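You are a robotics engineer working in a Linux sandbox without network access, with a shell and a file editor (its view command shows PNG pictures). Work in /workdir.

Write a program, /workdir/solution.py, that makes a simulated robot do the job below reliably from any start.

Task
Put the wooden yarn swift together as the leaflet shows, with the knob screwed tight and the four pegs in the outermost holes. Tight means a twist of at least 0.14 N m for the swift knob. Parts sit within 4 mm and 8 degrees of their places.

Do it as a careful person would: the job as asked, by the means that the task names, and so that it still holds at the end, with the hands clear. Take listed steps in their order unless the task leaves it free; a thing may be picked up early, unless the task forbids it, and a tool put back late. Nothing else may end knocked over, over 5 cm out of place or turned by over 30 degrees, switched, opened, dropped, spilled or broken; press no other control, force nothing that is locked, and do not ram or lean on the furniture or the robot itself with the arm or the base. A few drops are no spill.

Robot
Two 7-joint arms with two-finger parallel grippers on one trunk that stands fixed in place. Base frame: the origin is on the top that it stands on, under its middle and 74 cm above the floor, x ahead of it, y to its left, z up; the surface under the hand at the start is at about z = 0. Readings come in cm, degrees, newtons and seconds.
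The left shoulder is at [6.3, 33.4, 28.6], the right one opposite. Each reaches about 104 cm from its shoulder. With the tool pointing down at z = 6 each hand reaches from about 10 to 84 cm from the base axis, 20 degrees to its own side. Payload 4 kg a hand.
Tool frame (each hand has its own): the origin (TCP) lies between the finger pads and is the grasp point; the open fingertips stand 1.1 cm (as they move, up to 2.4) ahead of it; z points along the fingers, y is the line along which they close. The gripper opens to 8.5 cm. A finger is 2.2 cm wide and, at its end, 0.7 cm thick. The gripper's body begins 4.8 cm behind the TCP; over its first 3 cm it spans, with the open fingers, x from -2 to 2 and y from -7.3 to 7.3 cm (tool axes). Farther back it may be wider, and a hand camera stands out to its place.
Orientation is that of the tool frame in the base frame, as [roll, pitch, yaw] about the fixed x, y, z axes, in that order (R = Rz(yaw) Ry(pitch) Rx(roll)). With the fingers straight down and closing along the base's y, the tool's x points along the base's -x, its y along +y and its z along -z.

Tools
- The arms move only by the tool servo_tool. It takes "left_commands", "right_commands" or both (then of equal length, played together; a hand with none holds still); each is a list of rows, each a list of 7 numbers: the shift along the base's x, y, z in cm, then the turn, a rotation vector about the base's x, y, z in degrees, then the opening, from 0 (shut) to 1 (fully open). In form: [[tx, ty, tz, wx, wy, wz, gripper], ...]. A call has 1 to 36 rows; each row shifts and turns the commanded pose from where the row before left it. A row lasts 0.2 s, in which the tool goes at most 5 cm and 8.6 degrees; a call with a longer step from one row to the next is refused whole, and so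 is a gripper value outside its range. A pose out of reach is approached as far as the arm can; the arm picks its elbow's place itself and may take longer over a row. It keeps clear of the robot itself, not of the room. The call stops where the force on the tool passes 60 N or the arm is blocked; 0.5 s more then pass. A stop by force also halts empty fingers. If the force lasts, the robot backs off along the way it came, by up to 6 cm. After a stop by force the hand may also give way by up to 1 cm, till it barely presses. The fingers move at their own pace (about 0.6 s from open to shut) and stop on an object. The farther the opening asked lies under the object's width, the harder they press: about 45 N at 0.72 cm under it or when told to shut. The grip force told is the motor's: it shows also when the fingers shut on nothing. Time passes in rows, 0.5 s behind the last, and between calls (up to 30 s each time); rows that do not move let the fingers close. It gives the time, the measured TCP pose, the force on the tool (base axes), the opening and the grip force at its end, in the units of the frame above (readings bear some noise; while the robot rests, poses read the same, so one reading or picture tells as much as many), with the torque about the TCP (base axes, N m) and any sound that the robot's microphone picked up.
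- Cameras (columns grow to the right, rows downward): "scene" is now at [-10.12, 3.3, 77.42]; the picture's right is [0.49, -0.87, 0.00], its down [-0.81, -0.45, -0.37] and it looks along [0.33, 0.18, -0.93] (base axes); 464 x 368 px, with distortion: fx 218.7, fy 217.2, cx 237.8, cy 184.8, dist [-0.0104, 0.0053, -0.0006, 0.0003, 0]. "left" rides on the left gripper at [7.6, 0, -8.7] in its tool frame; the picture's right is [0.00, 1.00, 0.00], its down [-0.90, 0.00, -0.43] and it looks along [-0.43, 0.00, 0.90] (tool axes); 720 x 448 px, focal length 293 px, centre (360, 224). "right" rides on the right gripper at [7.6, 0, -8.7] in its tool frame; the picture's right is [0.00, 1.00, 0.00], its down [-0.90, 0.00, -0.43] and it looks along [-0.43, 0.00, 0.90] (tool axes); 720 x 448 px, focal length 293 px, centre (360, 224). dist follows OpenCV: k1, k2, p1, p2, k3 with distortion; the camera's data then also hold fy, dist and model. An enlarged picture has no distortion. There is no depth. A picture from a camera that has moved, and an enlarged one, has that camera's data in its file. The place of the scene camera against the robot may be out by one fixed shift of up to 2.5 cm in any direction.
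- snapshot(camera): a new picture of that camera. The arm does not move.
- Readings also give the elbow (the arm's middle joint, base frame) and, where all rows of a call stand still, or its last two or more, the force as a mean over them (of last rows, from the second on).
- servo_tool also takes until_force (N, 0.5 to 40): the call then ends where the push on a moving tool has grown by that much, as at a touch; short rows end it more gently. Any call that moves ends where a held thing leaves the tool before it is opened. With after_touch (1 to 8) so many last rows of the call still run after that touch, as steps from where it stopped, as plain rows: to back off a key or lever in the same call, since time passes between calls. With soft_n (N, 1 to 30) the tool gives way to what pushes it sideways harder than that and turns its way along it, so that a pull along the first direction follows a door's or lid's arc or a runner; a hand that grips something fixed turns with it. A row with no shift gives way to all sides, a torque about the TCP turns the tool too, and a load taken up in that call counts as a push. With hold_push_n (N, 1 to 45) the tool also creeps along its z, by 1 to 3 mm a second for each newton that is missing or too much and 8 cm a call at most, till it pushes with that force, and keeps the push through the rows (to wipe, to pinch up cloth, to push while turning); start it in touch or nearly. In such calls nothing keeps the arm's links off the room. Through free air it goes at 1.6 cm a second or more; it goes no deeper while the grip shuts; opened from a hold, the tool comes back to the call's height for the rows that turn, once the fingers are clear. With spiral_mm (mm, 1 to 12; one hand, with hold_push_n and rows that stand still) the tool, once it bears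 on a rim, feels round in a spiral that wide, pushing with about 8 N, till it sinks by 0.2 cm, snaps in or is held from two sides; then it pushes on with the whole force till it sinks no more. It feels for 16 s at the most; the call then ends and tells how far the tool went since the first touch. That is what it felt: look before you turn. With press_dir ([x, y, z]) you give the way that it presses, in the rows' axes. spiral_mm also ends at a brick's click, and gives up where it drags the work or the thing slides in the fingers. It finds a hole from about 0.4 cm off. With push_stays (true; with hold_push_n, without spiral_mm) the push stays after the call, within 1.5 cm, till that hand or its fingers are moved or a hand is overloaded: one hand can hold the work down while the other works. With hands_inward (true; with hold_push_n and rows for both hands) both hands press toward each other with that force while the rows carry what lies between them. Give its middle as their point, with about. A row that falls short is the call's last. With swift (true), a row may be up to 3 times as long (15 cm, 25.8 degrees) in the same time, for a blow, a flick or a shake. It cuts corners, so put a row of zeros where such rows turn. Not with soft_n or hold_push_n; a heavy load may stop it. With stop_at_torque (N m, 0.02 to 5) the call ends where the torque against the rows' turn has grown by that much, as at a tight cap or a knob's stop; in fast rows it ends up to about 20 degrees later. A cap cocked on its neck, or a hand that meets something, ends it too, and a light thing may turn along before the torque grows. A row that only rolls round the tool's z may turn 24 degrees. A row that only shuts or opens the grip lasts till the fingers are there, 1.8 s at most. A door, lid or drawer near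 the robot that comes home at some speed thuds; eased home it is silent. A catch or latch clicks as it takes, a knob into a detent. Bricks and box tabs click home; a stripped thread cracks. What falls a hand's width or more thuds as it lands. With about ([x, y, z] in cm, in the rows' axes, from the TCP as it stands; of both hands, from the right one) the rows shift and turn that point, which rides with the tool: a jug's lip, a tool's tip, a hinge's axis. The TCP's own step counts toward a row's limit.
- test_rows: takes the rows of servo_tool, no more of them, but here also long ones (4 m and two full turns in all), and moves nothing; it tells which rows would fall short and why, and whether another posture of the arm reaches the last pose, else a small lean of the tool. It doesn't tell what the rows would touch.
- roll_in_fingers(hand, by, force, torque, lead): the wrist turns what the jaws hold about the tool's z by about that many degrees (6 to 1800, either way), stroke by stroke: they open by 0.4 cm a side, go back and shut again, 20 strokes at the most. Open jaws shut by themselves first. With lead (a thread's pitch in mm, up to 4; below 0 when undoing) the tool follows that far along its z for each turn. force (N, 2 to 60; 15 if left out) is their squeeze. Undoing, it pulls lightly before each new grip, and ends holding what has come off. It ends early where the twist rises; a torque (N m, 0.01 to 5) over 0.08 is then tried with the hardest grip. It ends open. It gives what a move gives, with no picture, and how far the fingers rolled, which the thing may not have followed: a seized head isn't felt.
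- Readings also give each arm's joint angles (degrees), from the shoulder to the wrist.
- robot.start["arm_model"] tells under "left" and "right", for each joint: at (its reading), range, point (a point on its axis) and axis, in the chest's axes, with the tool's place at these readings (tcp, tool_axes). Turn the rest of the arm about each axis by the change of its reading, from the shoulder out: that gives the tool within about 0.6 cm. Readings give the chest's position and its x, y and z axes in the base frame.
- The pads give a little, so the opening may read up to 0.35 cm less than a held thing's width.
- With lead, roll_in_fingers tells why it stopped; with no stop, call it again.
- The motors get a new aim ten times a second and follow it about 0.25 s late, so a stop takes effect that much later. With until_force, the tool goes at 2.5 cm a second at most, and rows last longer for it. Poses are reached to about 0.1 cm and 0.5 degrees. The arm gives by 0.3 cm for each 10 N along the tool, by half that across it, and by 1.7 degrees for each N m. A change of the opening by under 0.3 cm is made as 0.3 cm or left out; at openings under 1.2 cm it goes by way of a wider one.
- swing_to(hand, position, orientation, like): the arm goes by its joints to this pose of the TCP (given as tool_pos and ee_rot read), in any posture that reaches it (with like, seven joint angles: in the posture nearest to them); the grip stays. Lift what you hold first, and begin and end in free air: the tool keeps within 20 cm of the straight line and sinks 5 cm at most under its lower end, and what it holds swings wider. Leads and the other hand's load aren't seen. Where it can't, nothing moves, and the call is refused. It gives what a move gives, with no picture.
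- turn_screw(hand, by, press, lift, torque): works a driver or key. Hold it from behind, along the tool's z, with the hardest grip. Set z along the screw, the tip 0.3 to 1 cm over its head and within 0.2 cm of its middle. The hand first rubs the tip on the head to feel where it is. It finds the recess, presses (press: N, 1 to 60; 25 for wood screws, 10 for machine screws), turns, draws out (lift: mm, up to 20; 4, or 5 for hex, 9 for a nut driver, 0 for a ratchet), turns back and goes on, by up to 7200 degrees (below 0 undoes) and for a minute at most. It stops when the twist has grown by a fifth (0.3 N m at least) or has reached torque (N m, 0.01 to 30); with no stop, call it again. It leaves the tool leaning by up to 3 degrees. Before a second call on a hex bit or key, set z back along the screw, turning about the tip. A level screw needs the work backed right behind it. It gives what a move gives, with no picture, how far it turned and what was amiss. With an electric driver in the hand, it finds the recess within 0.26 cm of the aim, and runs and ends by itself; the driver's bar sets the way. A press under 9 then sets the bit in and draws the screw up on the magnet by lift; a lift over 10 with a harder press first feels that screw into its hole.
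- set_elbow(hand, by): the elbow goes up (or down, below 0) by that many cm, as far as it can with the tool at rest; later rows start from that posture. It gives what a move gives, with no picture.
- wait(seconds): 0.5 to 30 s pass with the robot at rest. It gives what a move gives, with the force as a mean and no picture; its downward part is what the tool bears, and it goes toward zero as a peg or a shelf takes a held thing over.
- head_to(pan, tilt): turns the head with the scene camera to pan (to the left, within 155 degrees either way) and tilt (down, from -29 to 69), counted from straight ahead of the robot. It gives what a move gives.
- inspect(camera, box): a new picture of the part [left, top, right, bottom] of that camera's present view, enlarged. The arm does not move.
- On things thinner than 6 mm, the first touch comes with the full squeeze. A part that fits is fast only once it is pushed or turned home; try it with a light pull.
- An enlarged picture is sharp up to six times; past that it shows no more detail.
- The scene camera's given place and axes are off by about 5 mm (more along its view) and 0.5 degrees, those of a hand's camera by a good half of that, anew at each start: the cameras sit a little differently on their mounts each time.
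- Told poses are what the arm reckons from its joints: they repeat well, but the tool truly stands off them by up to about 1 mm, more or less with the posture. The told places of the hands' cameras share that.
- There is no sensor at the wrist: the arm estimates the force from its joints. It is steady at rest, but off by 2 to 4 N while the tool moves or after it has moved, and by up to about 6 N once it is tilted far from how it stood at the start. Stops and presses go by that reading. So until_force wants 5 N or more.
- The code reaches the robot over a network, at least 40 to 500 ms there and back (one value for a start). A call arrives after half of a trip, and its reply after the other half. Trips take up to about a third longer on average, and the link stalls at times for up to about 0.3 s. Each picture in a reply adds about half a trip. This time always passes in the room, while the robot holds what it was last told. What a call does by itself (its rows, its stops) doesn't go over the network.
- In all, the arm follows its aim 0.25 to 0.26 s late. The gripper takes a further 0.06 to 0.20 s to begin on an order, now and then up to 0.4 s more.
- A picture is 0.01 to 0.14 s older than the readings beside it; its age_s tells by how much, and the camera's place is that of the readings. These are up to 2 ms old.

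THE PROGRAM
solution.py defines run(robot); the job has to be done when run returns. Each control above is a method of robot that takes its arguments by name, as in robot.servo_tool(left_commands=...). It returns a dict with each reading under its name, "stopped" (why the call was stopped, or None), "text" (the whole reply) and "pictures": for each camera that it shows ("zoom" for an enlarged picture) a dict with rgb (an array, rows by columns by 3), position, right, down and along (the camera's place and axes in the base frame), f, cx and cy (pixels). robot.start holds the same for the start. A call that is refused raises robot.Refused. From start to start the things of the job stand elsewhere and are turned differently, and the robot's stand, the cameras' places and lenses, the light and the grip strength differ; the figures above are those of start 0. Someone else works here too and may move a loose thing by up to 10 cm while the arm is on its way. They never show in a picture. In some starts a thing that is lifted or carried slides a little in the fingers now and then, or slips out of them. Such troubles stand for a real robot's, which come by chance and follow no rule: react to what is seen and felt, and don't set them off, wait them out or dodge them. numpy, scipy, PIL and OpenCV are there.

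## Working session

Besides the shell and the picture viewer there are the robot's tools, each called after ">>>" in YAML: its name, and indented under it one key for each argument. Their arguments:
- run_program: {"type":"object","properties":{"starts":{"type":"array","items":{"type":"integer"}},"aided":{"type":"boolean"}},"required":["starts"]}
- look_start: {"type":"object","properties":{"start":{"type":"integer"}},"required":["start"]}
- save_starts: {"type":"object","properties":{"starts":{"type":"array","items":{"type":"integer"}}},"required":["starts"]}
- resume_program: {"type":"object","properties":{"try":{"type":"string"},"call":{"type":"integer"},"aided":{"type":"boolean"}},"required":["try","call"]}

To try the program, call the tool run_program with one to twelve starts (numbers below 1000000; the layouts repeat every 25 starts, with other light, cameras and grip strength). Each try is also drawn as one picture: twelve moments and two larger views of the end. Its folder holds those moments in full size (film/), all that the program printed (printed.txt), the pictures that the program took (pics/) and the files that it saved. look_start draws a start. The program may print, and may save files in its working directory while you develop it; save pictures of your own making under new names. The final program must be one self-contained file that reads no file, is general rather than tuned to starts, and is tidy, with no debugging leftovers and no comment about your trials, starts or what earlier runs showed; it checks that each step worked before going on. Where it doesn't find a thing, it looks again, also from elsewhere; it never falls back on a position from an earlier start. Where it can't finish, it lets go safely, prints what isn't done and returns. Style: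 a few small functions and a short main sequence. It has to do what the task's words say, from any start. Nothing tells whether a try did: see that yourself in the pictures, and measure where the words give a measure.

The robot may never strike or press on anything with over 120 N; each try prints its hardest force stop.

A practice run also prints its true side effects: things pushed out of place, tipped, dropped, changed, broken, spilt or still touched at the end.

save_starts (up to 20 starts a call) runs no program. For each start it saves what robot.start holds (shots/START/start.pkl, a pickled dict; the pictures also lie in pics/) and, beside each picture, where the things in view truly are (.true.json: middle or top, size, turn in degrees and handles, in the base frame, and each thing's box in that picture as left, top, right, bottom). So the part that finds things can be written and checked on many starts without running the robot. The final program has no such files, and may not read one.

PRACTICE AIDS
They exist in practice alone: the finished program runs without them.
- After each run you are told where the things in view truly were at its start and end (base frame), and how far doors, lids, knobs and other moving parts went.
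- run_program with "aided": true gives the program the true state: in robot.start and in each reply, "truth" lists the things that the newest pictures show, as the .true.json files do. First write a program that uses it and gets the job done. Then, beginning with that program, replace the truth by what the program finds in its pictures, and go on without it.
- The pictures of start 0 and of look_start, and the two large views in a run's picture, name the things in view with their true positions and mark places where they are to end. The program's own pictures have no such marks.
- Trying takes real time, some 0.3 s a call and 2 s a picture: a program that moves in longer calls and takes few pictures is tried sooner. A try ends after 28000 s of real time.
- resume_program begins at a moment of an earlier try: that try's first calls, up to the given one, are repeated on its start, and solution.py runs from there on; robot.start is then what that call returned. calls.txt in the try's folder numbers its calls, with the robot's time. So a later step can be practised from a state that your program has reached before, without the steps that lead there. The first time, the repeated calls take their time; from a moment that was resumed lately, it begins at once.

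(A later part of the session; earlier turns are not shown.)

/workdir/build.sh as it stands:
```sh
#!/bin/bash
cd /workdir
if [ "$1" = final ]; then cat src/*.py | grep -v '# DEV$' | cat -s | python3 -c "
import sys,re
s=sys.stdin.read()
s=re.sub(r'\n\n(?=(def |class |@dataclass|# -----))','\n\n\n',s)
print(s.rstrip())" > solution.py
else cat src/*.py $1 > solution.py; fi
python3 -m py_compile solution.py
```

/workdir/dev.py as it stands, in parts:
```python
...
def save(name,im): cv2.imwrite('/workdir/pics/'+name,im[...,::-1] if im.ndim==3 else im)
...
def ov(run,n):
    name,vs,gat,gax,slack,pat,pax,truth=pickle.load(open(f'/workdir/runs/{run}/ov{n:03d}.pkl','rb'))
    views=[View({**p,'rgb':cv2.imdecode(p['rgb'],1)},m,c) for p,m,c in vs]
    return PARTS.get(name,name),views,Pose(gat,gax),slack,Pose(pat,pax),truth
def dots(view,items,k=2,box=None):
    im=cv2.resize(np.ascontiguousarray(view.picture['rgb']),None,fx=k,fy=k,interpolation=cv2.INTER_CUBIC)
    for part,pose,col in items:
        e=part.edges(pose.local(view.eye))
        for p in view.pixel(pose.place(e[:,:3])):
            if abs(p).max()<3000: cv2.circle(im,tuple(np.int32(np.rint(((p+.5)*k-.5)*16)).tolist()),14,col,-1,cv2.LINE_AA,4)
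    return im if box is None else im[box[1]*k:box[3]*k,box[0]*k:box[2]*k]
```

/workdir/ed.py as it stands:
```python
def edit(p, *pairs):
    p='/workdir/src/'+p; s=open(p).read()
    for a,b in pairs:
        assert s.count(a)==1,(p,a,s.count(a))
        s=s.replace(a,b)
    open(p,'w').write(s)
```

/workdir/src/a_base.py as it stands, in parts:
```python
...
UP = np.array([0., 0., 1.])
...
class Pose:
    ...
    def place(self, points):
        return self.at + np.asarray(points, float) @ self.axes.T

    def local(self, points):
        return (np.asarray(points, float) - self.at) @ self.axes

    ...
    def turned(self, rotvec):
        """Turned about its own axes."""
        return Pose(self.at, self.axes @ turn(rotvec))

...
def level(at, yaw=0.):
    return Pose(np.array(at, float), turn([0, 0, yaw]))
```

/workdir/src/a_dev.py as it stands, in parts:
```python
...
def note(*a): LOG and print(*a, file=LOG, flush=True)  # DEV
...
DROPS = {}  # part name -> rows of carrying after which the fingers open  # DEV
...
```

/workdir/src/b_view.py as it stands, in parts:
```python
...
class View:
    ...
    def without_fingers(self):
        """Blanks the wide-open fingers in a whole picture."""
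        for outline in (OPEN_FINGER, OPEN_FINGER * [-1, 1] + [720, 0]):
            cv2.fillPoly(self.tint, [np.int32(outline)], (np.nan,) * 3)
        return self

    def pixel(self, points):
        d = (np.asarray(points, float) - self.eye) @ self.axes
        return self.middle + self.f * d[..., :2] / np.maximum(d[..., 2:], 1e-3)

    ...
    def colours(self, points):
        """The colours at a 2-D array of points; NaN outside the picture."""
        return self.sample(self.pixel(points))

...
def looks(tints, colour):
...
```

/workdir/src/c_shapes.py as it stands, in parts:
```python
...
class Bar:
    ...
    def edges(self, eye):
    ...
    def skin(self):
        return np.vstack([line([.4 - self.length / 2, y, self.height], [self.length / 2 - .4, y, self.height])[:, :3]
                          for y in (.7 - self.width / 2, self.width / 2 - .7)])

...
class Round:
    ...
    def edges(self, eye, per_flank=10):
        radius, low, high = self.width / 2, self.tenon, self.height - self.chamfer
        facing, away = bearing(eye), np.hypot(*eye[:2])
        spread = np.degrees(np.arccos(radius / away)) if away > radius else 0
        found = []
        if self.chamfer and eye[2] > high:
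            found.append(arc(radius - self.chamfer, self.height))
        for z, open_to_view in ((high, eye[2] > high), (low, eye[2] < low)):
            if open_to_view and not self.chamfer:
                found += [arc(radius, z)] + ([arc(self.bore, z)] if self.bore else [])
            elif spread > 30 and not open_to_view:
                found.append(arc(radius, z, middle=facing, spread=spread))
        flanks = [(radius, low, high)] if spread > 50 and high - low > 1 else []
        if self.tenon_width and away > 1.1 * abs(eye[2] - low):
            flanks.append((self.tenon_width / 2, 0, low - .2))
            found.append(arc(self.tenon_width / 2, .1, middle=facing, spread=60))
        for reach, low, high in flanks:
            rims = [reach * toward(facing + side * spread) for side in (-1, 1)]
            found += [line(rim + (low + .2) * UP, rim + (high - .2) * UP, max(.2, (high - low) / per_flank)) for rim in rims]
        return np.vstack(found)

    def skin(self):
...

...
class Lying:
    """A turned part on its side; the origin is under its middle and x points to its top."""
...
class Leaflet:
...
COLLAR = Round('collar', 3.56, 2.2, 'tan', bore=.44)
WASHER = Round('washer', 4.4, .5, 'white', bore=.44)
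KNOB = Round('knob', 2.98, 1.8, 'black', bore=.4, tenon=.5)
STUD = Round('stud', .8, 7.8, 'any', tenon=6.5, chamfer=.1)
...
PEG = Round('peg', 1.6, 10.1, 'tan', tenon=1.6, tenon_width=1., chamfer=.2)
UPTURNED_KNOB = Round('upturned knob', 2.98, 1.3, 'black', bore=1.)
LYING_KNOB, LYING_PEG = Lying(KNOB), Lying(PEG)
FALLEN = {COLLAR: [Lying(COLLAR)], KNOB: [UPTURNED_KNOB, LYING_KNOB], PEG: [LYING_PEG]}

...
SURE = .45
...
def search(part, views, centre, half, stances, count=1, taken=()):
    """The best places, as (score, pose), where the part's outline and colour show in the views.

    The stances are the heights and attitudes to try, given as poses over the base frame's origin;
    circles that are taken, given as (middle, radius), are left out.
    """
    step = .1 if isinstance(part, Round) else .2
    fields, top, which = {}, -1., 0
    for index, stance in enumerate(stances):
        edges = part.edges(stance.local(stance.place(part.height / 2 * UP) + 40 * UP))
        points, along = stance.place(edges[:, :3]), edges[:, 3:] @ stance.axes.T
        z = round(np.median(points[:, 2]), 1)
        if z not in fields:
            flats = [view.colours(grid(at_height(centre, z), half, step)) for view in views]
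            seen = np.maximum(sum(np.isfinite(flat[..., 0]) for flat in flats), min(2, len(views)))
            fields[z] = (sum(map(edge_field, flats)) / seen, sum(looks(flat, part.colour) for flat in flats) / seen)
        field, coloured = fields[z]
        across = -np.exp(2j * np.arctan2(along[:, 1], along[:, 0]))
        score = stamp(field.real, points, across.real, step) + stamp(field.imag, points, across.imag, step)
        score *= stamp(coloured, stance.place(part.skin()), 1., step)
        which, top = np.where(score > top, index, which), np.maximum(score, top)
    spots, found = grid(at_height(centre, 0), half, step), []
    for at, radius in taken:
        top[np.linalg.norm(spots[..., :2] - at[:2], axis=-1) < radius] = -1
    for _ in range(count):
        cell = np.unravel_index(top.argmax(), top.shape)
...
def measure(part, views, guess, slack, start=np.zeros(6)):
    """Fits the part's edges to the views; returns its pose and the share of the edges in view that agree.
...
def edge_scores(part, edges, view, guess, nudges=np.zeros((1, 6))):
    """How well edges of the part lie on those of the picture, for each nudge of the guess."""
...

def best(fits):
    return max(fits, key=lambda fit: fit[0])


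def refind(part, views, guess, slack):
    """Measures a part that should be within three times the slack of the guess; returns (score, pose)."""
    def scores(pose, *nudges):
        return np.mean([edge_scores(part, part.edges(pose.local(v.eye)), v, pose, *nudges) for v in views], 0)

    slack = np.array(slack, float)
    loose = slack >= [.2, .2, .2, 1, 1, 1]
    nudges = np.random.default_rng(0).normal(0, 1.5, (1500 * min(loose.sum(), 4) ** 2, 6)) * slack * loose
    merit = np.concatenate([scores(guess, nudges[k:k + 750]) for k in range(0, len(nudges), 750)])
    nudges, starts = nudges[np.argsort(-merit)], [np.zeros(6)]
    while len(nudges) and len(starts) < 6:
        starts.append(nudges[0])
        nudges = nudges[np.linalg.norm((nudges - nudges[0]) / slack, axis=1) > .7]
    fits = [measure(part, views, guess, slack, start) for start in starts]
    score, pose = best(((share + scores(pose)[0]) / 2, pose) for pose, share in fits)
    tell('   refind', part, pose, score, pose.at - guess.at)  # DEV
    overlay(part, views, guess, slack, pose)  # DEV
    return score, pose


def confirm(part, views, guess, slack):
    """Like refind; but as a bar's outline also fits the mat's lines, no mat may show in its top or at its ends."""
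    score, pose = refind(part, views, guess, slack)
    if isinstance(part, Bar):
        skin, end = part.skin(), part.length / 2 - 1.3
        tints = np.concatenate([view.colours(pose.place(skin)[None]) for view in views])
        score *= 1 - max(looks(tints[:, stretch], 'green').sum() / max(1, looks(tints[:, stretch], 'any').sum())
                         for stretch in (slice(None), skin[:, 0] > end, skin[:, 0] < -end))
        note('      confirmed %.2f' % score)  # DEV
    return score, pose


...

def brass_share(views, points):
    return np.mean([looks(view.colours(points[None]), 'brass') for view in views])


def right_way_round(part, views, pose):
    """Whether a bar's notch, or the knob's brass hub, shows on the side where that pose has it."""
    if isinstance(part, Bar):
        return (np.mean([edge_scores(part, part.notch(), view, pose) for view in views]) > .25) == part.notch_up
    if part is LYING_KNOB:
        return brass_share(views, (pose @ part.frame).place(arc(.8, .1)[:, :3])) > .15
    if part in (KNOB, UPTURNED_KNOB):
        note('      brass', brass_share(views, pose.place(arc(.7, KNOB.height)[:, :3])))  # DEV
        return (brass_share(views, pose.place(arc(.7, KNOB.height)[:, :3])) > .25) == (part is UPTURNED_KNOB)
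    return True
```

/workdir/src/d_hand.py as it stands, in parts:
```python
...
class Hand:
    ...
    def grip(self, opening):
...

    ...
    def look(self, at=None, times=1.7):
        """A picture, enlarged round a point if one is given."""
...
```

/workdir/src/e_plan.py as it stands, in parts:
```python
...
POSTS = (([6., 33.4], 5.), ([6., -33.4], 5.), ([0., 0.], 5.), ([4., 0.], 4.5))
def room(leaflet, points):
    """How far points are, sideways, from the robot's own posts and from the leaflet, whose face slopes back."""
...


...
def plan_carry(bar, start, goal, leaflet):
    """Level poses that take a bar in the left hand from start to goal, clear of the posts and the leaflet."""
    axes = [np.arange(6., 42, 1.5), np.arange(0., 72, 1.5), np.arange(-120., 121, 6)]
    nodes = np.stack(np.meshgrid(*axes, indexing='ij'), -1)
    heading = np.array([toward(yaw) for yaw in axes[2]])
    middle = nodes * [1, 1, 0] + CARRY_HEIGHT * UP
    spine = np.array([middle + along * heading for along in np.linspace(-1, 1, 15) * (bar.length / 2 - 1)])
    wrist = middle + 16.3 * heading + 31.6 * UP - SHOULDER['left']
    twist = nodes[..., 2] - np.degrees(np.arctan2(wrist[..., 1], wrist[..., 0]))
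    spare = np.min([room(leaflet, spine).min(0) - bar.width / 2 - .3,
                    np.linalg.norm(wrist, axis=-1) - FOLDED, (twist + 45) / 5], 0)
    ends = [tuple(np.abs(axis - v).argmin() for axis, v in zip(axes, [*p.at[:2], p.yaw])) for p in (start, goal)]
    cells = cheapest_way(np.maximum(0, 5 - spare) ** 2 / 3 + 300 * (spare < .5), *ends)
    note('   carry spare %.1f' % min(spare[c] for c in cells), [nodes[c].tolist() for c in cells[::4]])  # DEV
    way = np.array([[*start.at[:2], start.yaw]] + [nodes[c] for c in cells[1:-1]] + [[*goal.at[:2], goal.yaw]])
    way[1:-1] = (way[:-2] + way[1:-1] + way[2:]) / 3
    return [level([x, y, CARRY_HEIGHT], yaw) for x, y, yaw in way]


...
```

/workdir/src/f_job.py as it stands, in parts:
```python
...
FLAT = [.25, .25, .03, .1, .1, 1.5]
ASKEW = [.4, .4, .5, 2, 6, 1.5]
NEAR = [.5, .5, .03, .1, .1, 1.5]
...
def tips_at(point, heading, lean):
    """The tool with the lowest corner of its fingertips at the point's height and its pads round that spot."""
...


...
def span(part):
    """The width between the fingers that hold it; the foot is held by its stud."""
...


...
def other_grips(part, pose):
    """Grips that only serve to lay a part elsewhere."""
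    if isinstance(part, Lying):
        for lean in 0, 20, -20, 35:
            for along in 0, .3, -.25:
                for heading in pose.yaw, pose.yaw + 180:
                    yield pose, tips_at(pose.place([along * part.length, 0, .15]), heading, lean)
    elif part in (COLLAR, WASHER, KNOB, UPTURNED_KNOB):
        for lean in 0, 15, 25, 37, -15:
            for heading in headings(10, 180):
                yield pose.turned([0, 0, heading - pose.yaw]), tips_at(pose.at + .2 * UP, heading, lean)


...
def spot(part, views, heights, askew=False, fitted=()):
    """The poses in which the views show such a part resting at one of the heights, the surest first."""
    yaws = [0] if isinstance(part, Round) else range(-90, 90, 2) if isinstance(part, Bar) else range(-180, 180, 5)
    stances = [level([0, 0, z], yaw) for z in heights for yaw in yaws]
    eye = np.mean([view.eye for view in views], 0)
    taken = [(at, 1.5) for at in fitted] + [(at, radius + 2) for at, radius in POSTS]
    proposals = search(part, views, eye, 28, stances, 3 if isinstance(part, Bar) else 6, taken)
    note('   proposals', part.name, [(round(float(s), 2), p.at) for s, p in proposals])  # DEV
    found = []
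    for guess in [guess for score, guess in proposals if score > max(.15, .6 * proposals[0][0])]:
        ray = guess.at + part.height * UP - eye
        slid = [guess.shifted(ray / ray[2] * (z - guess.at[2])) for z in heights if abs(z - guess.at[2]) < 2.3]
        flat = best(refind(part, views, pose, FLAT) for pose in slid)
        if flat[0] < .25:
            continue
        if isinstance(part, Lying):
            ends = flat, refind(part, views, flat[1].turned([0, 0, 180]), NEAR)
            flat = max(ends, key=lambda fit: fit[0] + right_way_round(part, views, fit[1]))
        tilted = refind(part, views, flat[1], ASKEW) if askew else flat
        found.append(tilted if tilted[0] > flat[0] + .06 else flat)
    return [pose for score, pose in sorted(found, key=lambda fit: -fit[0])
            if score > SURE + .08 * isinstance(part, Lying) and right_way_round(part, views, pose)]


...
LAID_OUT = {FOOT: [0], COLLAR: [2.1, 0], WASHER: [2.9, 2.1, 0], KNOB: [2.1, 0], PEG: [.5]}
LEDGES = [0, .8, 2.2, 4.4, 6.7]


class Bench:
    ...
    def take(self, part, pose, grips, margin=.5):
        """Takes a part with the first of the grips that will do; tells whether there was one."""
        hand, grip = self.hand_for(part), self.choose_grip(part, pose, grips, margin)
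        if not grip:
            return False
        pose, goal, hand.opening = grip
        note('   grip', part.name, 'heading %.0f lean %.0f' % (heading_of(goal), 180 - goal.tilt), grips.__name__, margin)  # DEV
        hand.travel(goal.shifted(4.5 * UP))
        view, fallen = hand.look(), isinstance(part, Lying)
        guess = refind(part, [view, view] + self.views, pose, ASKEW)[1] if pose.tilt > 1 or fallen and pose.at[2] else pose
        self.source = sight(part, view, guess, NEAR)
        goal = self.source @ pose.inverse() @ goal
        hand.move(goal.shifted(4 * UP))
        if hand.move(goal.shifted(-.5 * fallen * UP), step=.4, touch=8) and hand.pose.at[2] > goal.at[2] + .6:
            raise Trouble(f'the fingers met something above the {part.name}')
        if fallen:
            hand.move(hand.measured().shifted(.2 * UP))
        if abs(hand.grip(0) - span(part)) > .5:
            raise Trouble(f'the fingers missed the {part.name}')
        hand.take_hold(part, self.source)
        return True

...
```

View /workdir/pics/a.jpg

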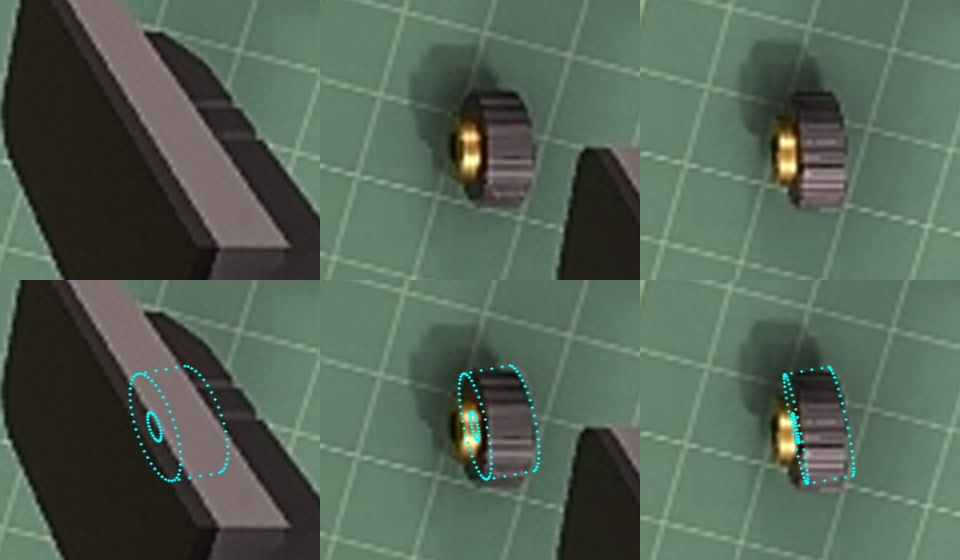

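```bash
cd /workdir && grep -hE -A1 "^      \. . servo.* w [0-9]" runs/040_start1{04,06,07,08,09,11,27}/log.txt >/dev/null; python3 - <<'E'
from ed import edit
edit('c_shapes.py',
("""    slack = np.array(slack, float)
""","""    shown = [view for view in views if looks(view.colours(guess.place(part.skin())[None]), 'any').any()]
    views = shown if len(shown) > 1 else views
    slack = np.multiply(slack, [1, 1, 1, 1, 1, 5 if part in (LYING_COLLAR, LYING_KNOB) else 1])
"""),
("""LYING_KNOB, LYING_PEG = Lying(KNOB), Lying(PEG)
FALLEN = {COLLAR: [Lying(COLLAR)],""","""LYING_COLLAR, LYING_KNOB, LYING_PEG = Lying(COLLAR), Lying(KNOB), Lying(PEG)
FALLEN = {COLLAR: [LYING_COLLAR],"""))
edit('f_job.py',
("""                    yield pose, tips_at(pose.place([along * part.length, 0, .15]), heading, lean)
""","""                    yield pose, tips_at(pose.place([along * part.length, 0, part.width / 2 - .65]), heading, lean)
"""),
("""        view, fallen = hand.look(), isinstance(part, Lying)
        guess = refind(part, [view, view] + self.views, pose, ASKEW)[1] if pose.tilt > 1 or fallen and pose.at[2] else pose
""","""        view, thin = hand.look(), part is LYING_PEG
        guess = refind(part, [view, view] + self.views, pose, ASKEW)[1] if pose.tilt > 1 or thin and pose.at[2] else pose
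"""),
("-.5 * fallen * UP","-.5 * thin * UP"),
("        if fallen:\n","        if thin:\n"),
("""        if abs(hand.grip(0) - span(part)) > .5:
""","""        if not -.5 < hand.grip(0) - span(part) < .3:
"""),
("""[(at, radius + 2) for at, radius in POSTS]""","""[(at, radius + 2) for at, radius in POSTS] + [BEHIND_MAST]"""),
("LEDGES = [0, .8, 2.2, 4.4, 6.7]\n","LEDGES = [0, .8, 2.2, 4.4, 6.7]\nBEHIND_MAST = ([-9, 0], 11)\n"),
("SURE + .08 * isinstance(part, Lying) and","SURE + .08 * (part in (LYING_COLLAR, LYING_PEG)) and"))
E
python3 - <<'E'
from dev import *
import dev,re,glob,collections
dev.tell=lambda t,part,pose,s,*a: s>.3 and print('  ',pose.at,round(pose.yaw),round(pose.tilt),round(s,2))
part,views,guess,slack,pose,truth=ov('042_start110',23)
views=[v.without_fingers() for v in views]
print([(p.at,p.yaw,p.tilt) for p in spot(LYING_KNOB,views,[0,1,2.1,6.7],True)])
W=collections.defaultdict(list)
for f in glob.glob('runs/03[789]_*/log.txt')+glob.glob('runs/040_*/log.txt')+glob.glob('runs/034_*/log.txt'):
    L=open(f).read().split('\n')
    for i,l in enumerate(L):
        m=re.match(r'   grip (.*) heading',l)
        if m:
            ws=[float(x[1]) for k in L[i:i+14] if (x:=re.search(r'\. . servo.* w ([\d.]+)',k))][:6]
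            ws=[w for w in ws if w<ws[0]-.4]
            if ws: W[m[1]].append(ws[0])
for k,v in W.items(): print(k,min(v),np.median(v),max(v))
E
```

```text
   [31.55  2.33  0.  ] -67 0 0.34
   [31.75  0.32 -0.  ] 110 0 0.42
   [31.57  1.97  0.7 ] 110 8 0.44
   [43.58 -5.4   0.  ] 105 0 0.38
   [43.07 -5.55  1.  ] 105 0 0.39
   [42.15 -5.85  2.1 ] 101 0 0.33
   [43.11 -5.04  1.  ] -75 0 0.4
   [43.65 -4.97  1.53] -78 2 0.5
   [ 11.45 -27.83   6.7 ] -14 0 0.43
   [ 11.72 -28.7    6.7 ] 164 0 0.44
   [ 11.66 -28.89   6.48] 164 0 0.46
   [46.52 -4.39  0.  ] -76 0 0.3
   [45.7  -4.58  1.  ] -76 0 0.3
   [44.82 -4.74  2.1 ] -77 0 0.34
   [44.29 -4.49  2.1 ] 99 0 0.37
   [44.34 -4.41  2.16] 96 3 0.52
[]
swift foot 0.0 0.8 0.82
cross foot 4.39 4.4 4.41
collar 3.33 3.5549999999999997 3.6
washer 4.3 4.37 4.41
lower arm 3.38 3.4 3.41
upper arm 3.38 3.4 3.41
knob 2.95 3.04 3.08
peg 1.55 1.56 1.61
fallen collar 3.31 3.31 3.31
fallen peg 1.51 1.56 1.56
```

```bash
cd /workdir && python3 - <<'E'
from dev import *
import dev
dev.tell=lambda *a: None
part,views,guess,slack,pose,truth=ov('042_start110',23)
views=[v.without_fingers() for v in views]
print([t for t in truth if 'knob' in t['name']])
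s,p=refind(LYING_KNOB,views,level([31.9,1.8,0],104),[.1,.1,.03,.1,.1,.3]); print(s,p.at,p.yaw, measure(LYING_KNOB,views[1:],p,np.array(NEAR))[1], [edge_scores(LYING_KNOB,LYING_KNOB.edges(p.local(v.eye)),v,p) for v in views])
s,q=refind(LYING_KNOB,views,level([31.55,2.33,0],113),NEAR); print(s,q.at,q.yaw)
rows=[]
for items in ([(LYING_KNOB,p,(0,255,255))],[(LYING_KNOB,q,(0,255,255))]):
  row=[]
  for v in views[1:]:
    u=np.int32(v.pixel([31.9,1.8,1.5])); row.append(dots(v,items,6,(u[0]-36,u[1]-28,u[0]+36,u[1]+28)))
  rows.append(np.hstack(row))
save('a.jpg',np.vstack(rows))
E
```

```text
[{'name': 'swift knob', 'centre': [31.9, 1.8, 1.5], 'size': [3.1, 3.1, 1.8], 'yaw': -166.0, 'tilt': 90, 'foot_top_z': [-0.2, 3.3]}]
0.41142712836617895 [31.94  1.87  0.  ] 104.01906484156663 0.46938775510204084 [array([0.]), array([0.44]), array([0.39])]
0.4251288125145284 [31.76  0.33 -0.  ] 109.6786243821631
```

View /workdir/pics/a.jpg

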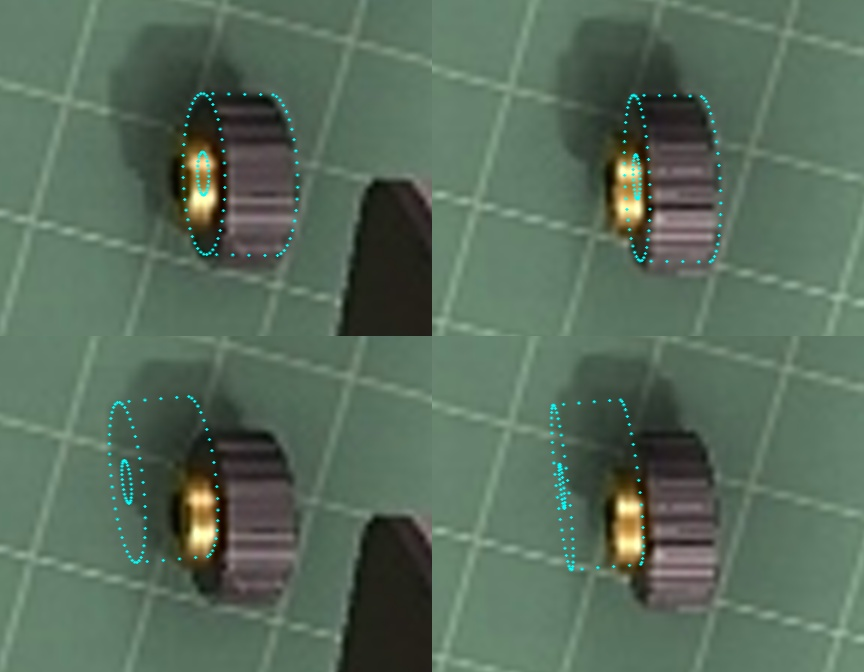

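```bash
cd /workdir && python3 - <<'E'
from ed import edit
edit('c_shapes.py',
("(low, eye[2] < low)):","(low, eye[2] < low and not self.tenon)):"),
("bore=.4, tenon=.5)","bore=.4, tenon=.5, tenon_width=2.)"),
("""    score, pose = best(((share + scores(pose)[0]) / 2, pose) for pose, share in fits)
""","""    fits = [((share + scores(pose)[0]) / 2, pose) for pose, share in fits]
    score, pose = max(fits, key=lambda fit: fit[0] - (part.colour != 'any') * share_of('green', views, fit[1].place(part.skin())))
"""),
("""def best(fits):
    return max(fits, key=lambda fit: fit[0])
""","""def share_of(colour, views, points):
    \"\"\"How many of the points that are in view show that colour.\"\"\"
    tints = np.concatenate([view.colours(points[None]) for view in views])
    return looks(tints, colour).sum() / max(1, looks(tints, 'any').sum())
"""),
("if looks(view.colours(guess.place(part.skin())[None]), 'any').any()]","if share_of('any', [view], guess.place(part.skin()))]"),
("""        tints = np.concatenate([view.colours(pose.place(skin)[None]) for view in views])
        score *= 1 - max(looks(tints[:, stretch], 'green').sum() / max(1, looks(tints[:, stretch], 'any').sum())
                         for stretch in (slice(None), skin[:, 0] > end, skin[:, 0] < -end))
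""","""        stretches = skin, skin[skin[:, 0] > end], skin[skin[:, 0] < -end]
        score *= 1 - max(share_of('green', views, pose.place(points)) for points in stretches)
"""),
("""def brass_share(views, points):
    return np.mean([looks(view.colours(points[None]), 'brass') for view in views])


""",""),
("return brass_share(views, (pose @","return share_of('brass', views, (pose @"),
("note('      brass', brass_share(views,","note('      brass', share_of('brass', views,"),
("return (brass_share(views, pose","return (share_of('brass', views, pose"))
edit('f_job.py',
("flat = best(refind(part, views, pose, FLAT) for pose in slid)","flat = max((refind(part, views, pose, FLAT) for pose in slid), key=lambda fit: fit[0])"),
("refind(part, views, flat[1].turned([0, 0, 180]), NEAR)","refind(part, views, flat[1] @ level([part.part.tenon, 0, 0], 180), NEAR)"))
E
cat > t10.py <<'E'
from dev import *
import dev,re,glob,collections
dev.tell=lambda t,part,pose,s,*a: s>.4 and print('  ',pose.at,round(pose.yaw),round(pose.tilt),round(s,2))
for run,n in (('042_start110',23),('040_start110',100)):
  part,views,guess,slack,pose,truth=ov(run,n)
  views=[v.without_fingers() for v in views]
  print([(p.at,p.yaw,p.tilt) for p in spot(LYING_KNOB,views,[0,1,2.1,6.7],True)])
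E
python3 t10.py; grep -n "best(" src/*.py
```

```text
   [32.    1.88  0.  ] 108 0 0.49
   [32.02  1.83 -0.01] 108 1 0.5
   [44.02 -5.42  2.  ] 101 3 0.52
[(array([32.  ,  1.88,  0.  ]), np.float64(108.33459513049925), np.float64(0.0008229195512489173))]
   [19.93 16.13  6.7 ] -176 0 0.54
   [19.41 16.22  6.7 ] 5 0 0.66
   [19.42 16.21  6.64] 5 0 0.66
[(array([19.41, 16.22,  6.7 ]), np.float64(5.0381779611231385), np.float64(0.001299076292635363))]
```

```bash
cd /workdir && python3 - <<'E'
from ed import edit
edit('f_job.py',
("""    return [pose for score, pose in sorted(found, key=lambda fit: -fit[0])
            if score > SURE + .08 * (part in (LYING_COLLAR, LYING_PEG)) and right_way_round(part, views, pose)]
""","""    least = {LYING_COLLAR: .53, LYING_PEG: .53, LYING_KNOB: .38}.get(part, SURE)
    found.sort(key=lambda fit: -fit[0])
    return [pose for score, pose in found if score > least and right_way_round(part, views, pose)]
"""))
edit('e_plan.py',
("""    spine = np.array([middle + along * heading for along in np.linspace(-1, 1, 15) * (bar.length / 2 - 1)])
""","""    gaps = [room(leaflet, middle + along * heading) for along in np.linspace(-1, 1, 15) * (bar.length / 2 - 1)]
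"""),("room(leaflet, spine).min(0)","np.min(gaps, 0)"))
edit('c_shapes.py',
("""    fields, top, which = {}, -1., 0
""","""    height, top, which = None, -1., 0
"""),
("""        if z not in fields:
""","""        if z != height:
"""),
("""            fields[z] = (sum(map(edge_field, flats)) / seen, sum(looks(flat, part.colour) for flat in flats) / seen)
        field, coloured = fields[z]
""","""            field, coloured = sum(map(edge_field, flats)) / seen, sum(looks(flat, part.colour) for flat in flats) / seen
            height = z
"""))
E
python3 mem.py; cat > stress.py <<'E'

plain_run = run
def run(robot):
    global TRIES
    TRIES = 5
    rng = np.random.default_rng(int(robot.start['pictures']['scene']['rgb'].sum()))
    DROPS.update({'knob': [int(rng.integers(4, 12))], 'peg': [int(rng.integers(5, 12)) for _ in range(2)]})
    name = ['collar', 'washer', 'cross foot', 'lower arm', 'upper arm'][rng.integers(5)]
    DROPS[name] = [int(rng.integers(4, 9 if name in ('collar', 'washer') else 16))]
    note('DROPS', DROPS)
    plain_run(robot)
E
./build.sh stress.py; rm -rf runs/0[012]*/pics runs/03[0-6]*/pics
```

```text
base rss 96
refind FLAT peak MB 44 cpu 1.6 rss 156
0.8282401065170172
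refind ASKEW peak MB 39 cpu 2.4 rss 162
0.8321275219451292
search bar peak MB 13 cpu 1.0 rss 162
search ring peak MB 58 cpu 1.8 rss 185
Traceback (most recent call last):
  File "/workdir/mem.py", line 13, in <module>
    peak('search lying',lambda:search(FALLEN[PEG],views+views[:1],eye,28,[level([0,0,z],y) for z in (0,1,2.1,6.7) for y in (0,40)],3))
    ~~~~^^^^^^^^^^^^^^^^^^^^^^^^^^^^^^^^^^^^^^^^^^^^^^^^^^^^^^^^^^^^^^^^^^^^^^^^^^^^^^^^^^^^^^^^^^^^^^^^^^^^^^^^^^^^^^^^^^^^^^^^^^^^^^
  File "/workdir/mem.py", line 6, in peak
    tracemalloc.start(); t=time.process_time(); r=f(); print(name,'peak MB',tracemalloc.get_traced_memory()[1]>>20,'cpu %.1f'%(time.process_time()-t), 'rss',resource.getrusage(0).ru_maxrss//1024); tracemalloc.stop(); return r
                                                  ~^^
  File "/workdir/mem.py", line 13, in <lambda>
    peak('search lying',lambda:search(FALLEN[PEG],views+views[:1],eye,28,[level([0,0,z],y) for z in (0,1,2.1,6.7) for y in (0,40)],3))
                               ~~~~~~^^^^^^^^^^^^^^^^^^^^^^^^^^^^^^^^^^^^^^^^^^^^^^^^^^^^^^^^^^^^^^^^^^^^^^^^^^^^^^^^^^^^^^^^^^^^^^^^
  File "<string>", line 409, in search
AttributeError: 'list' object has no attribute 'edges'
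```

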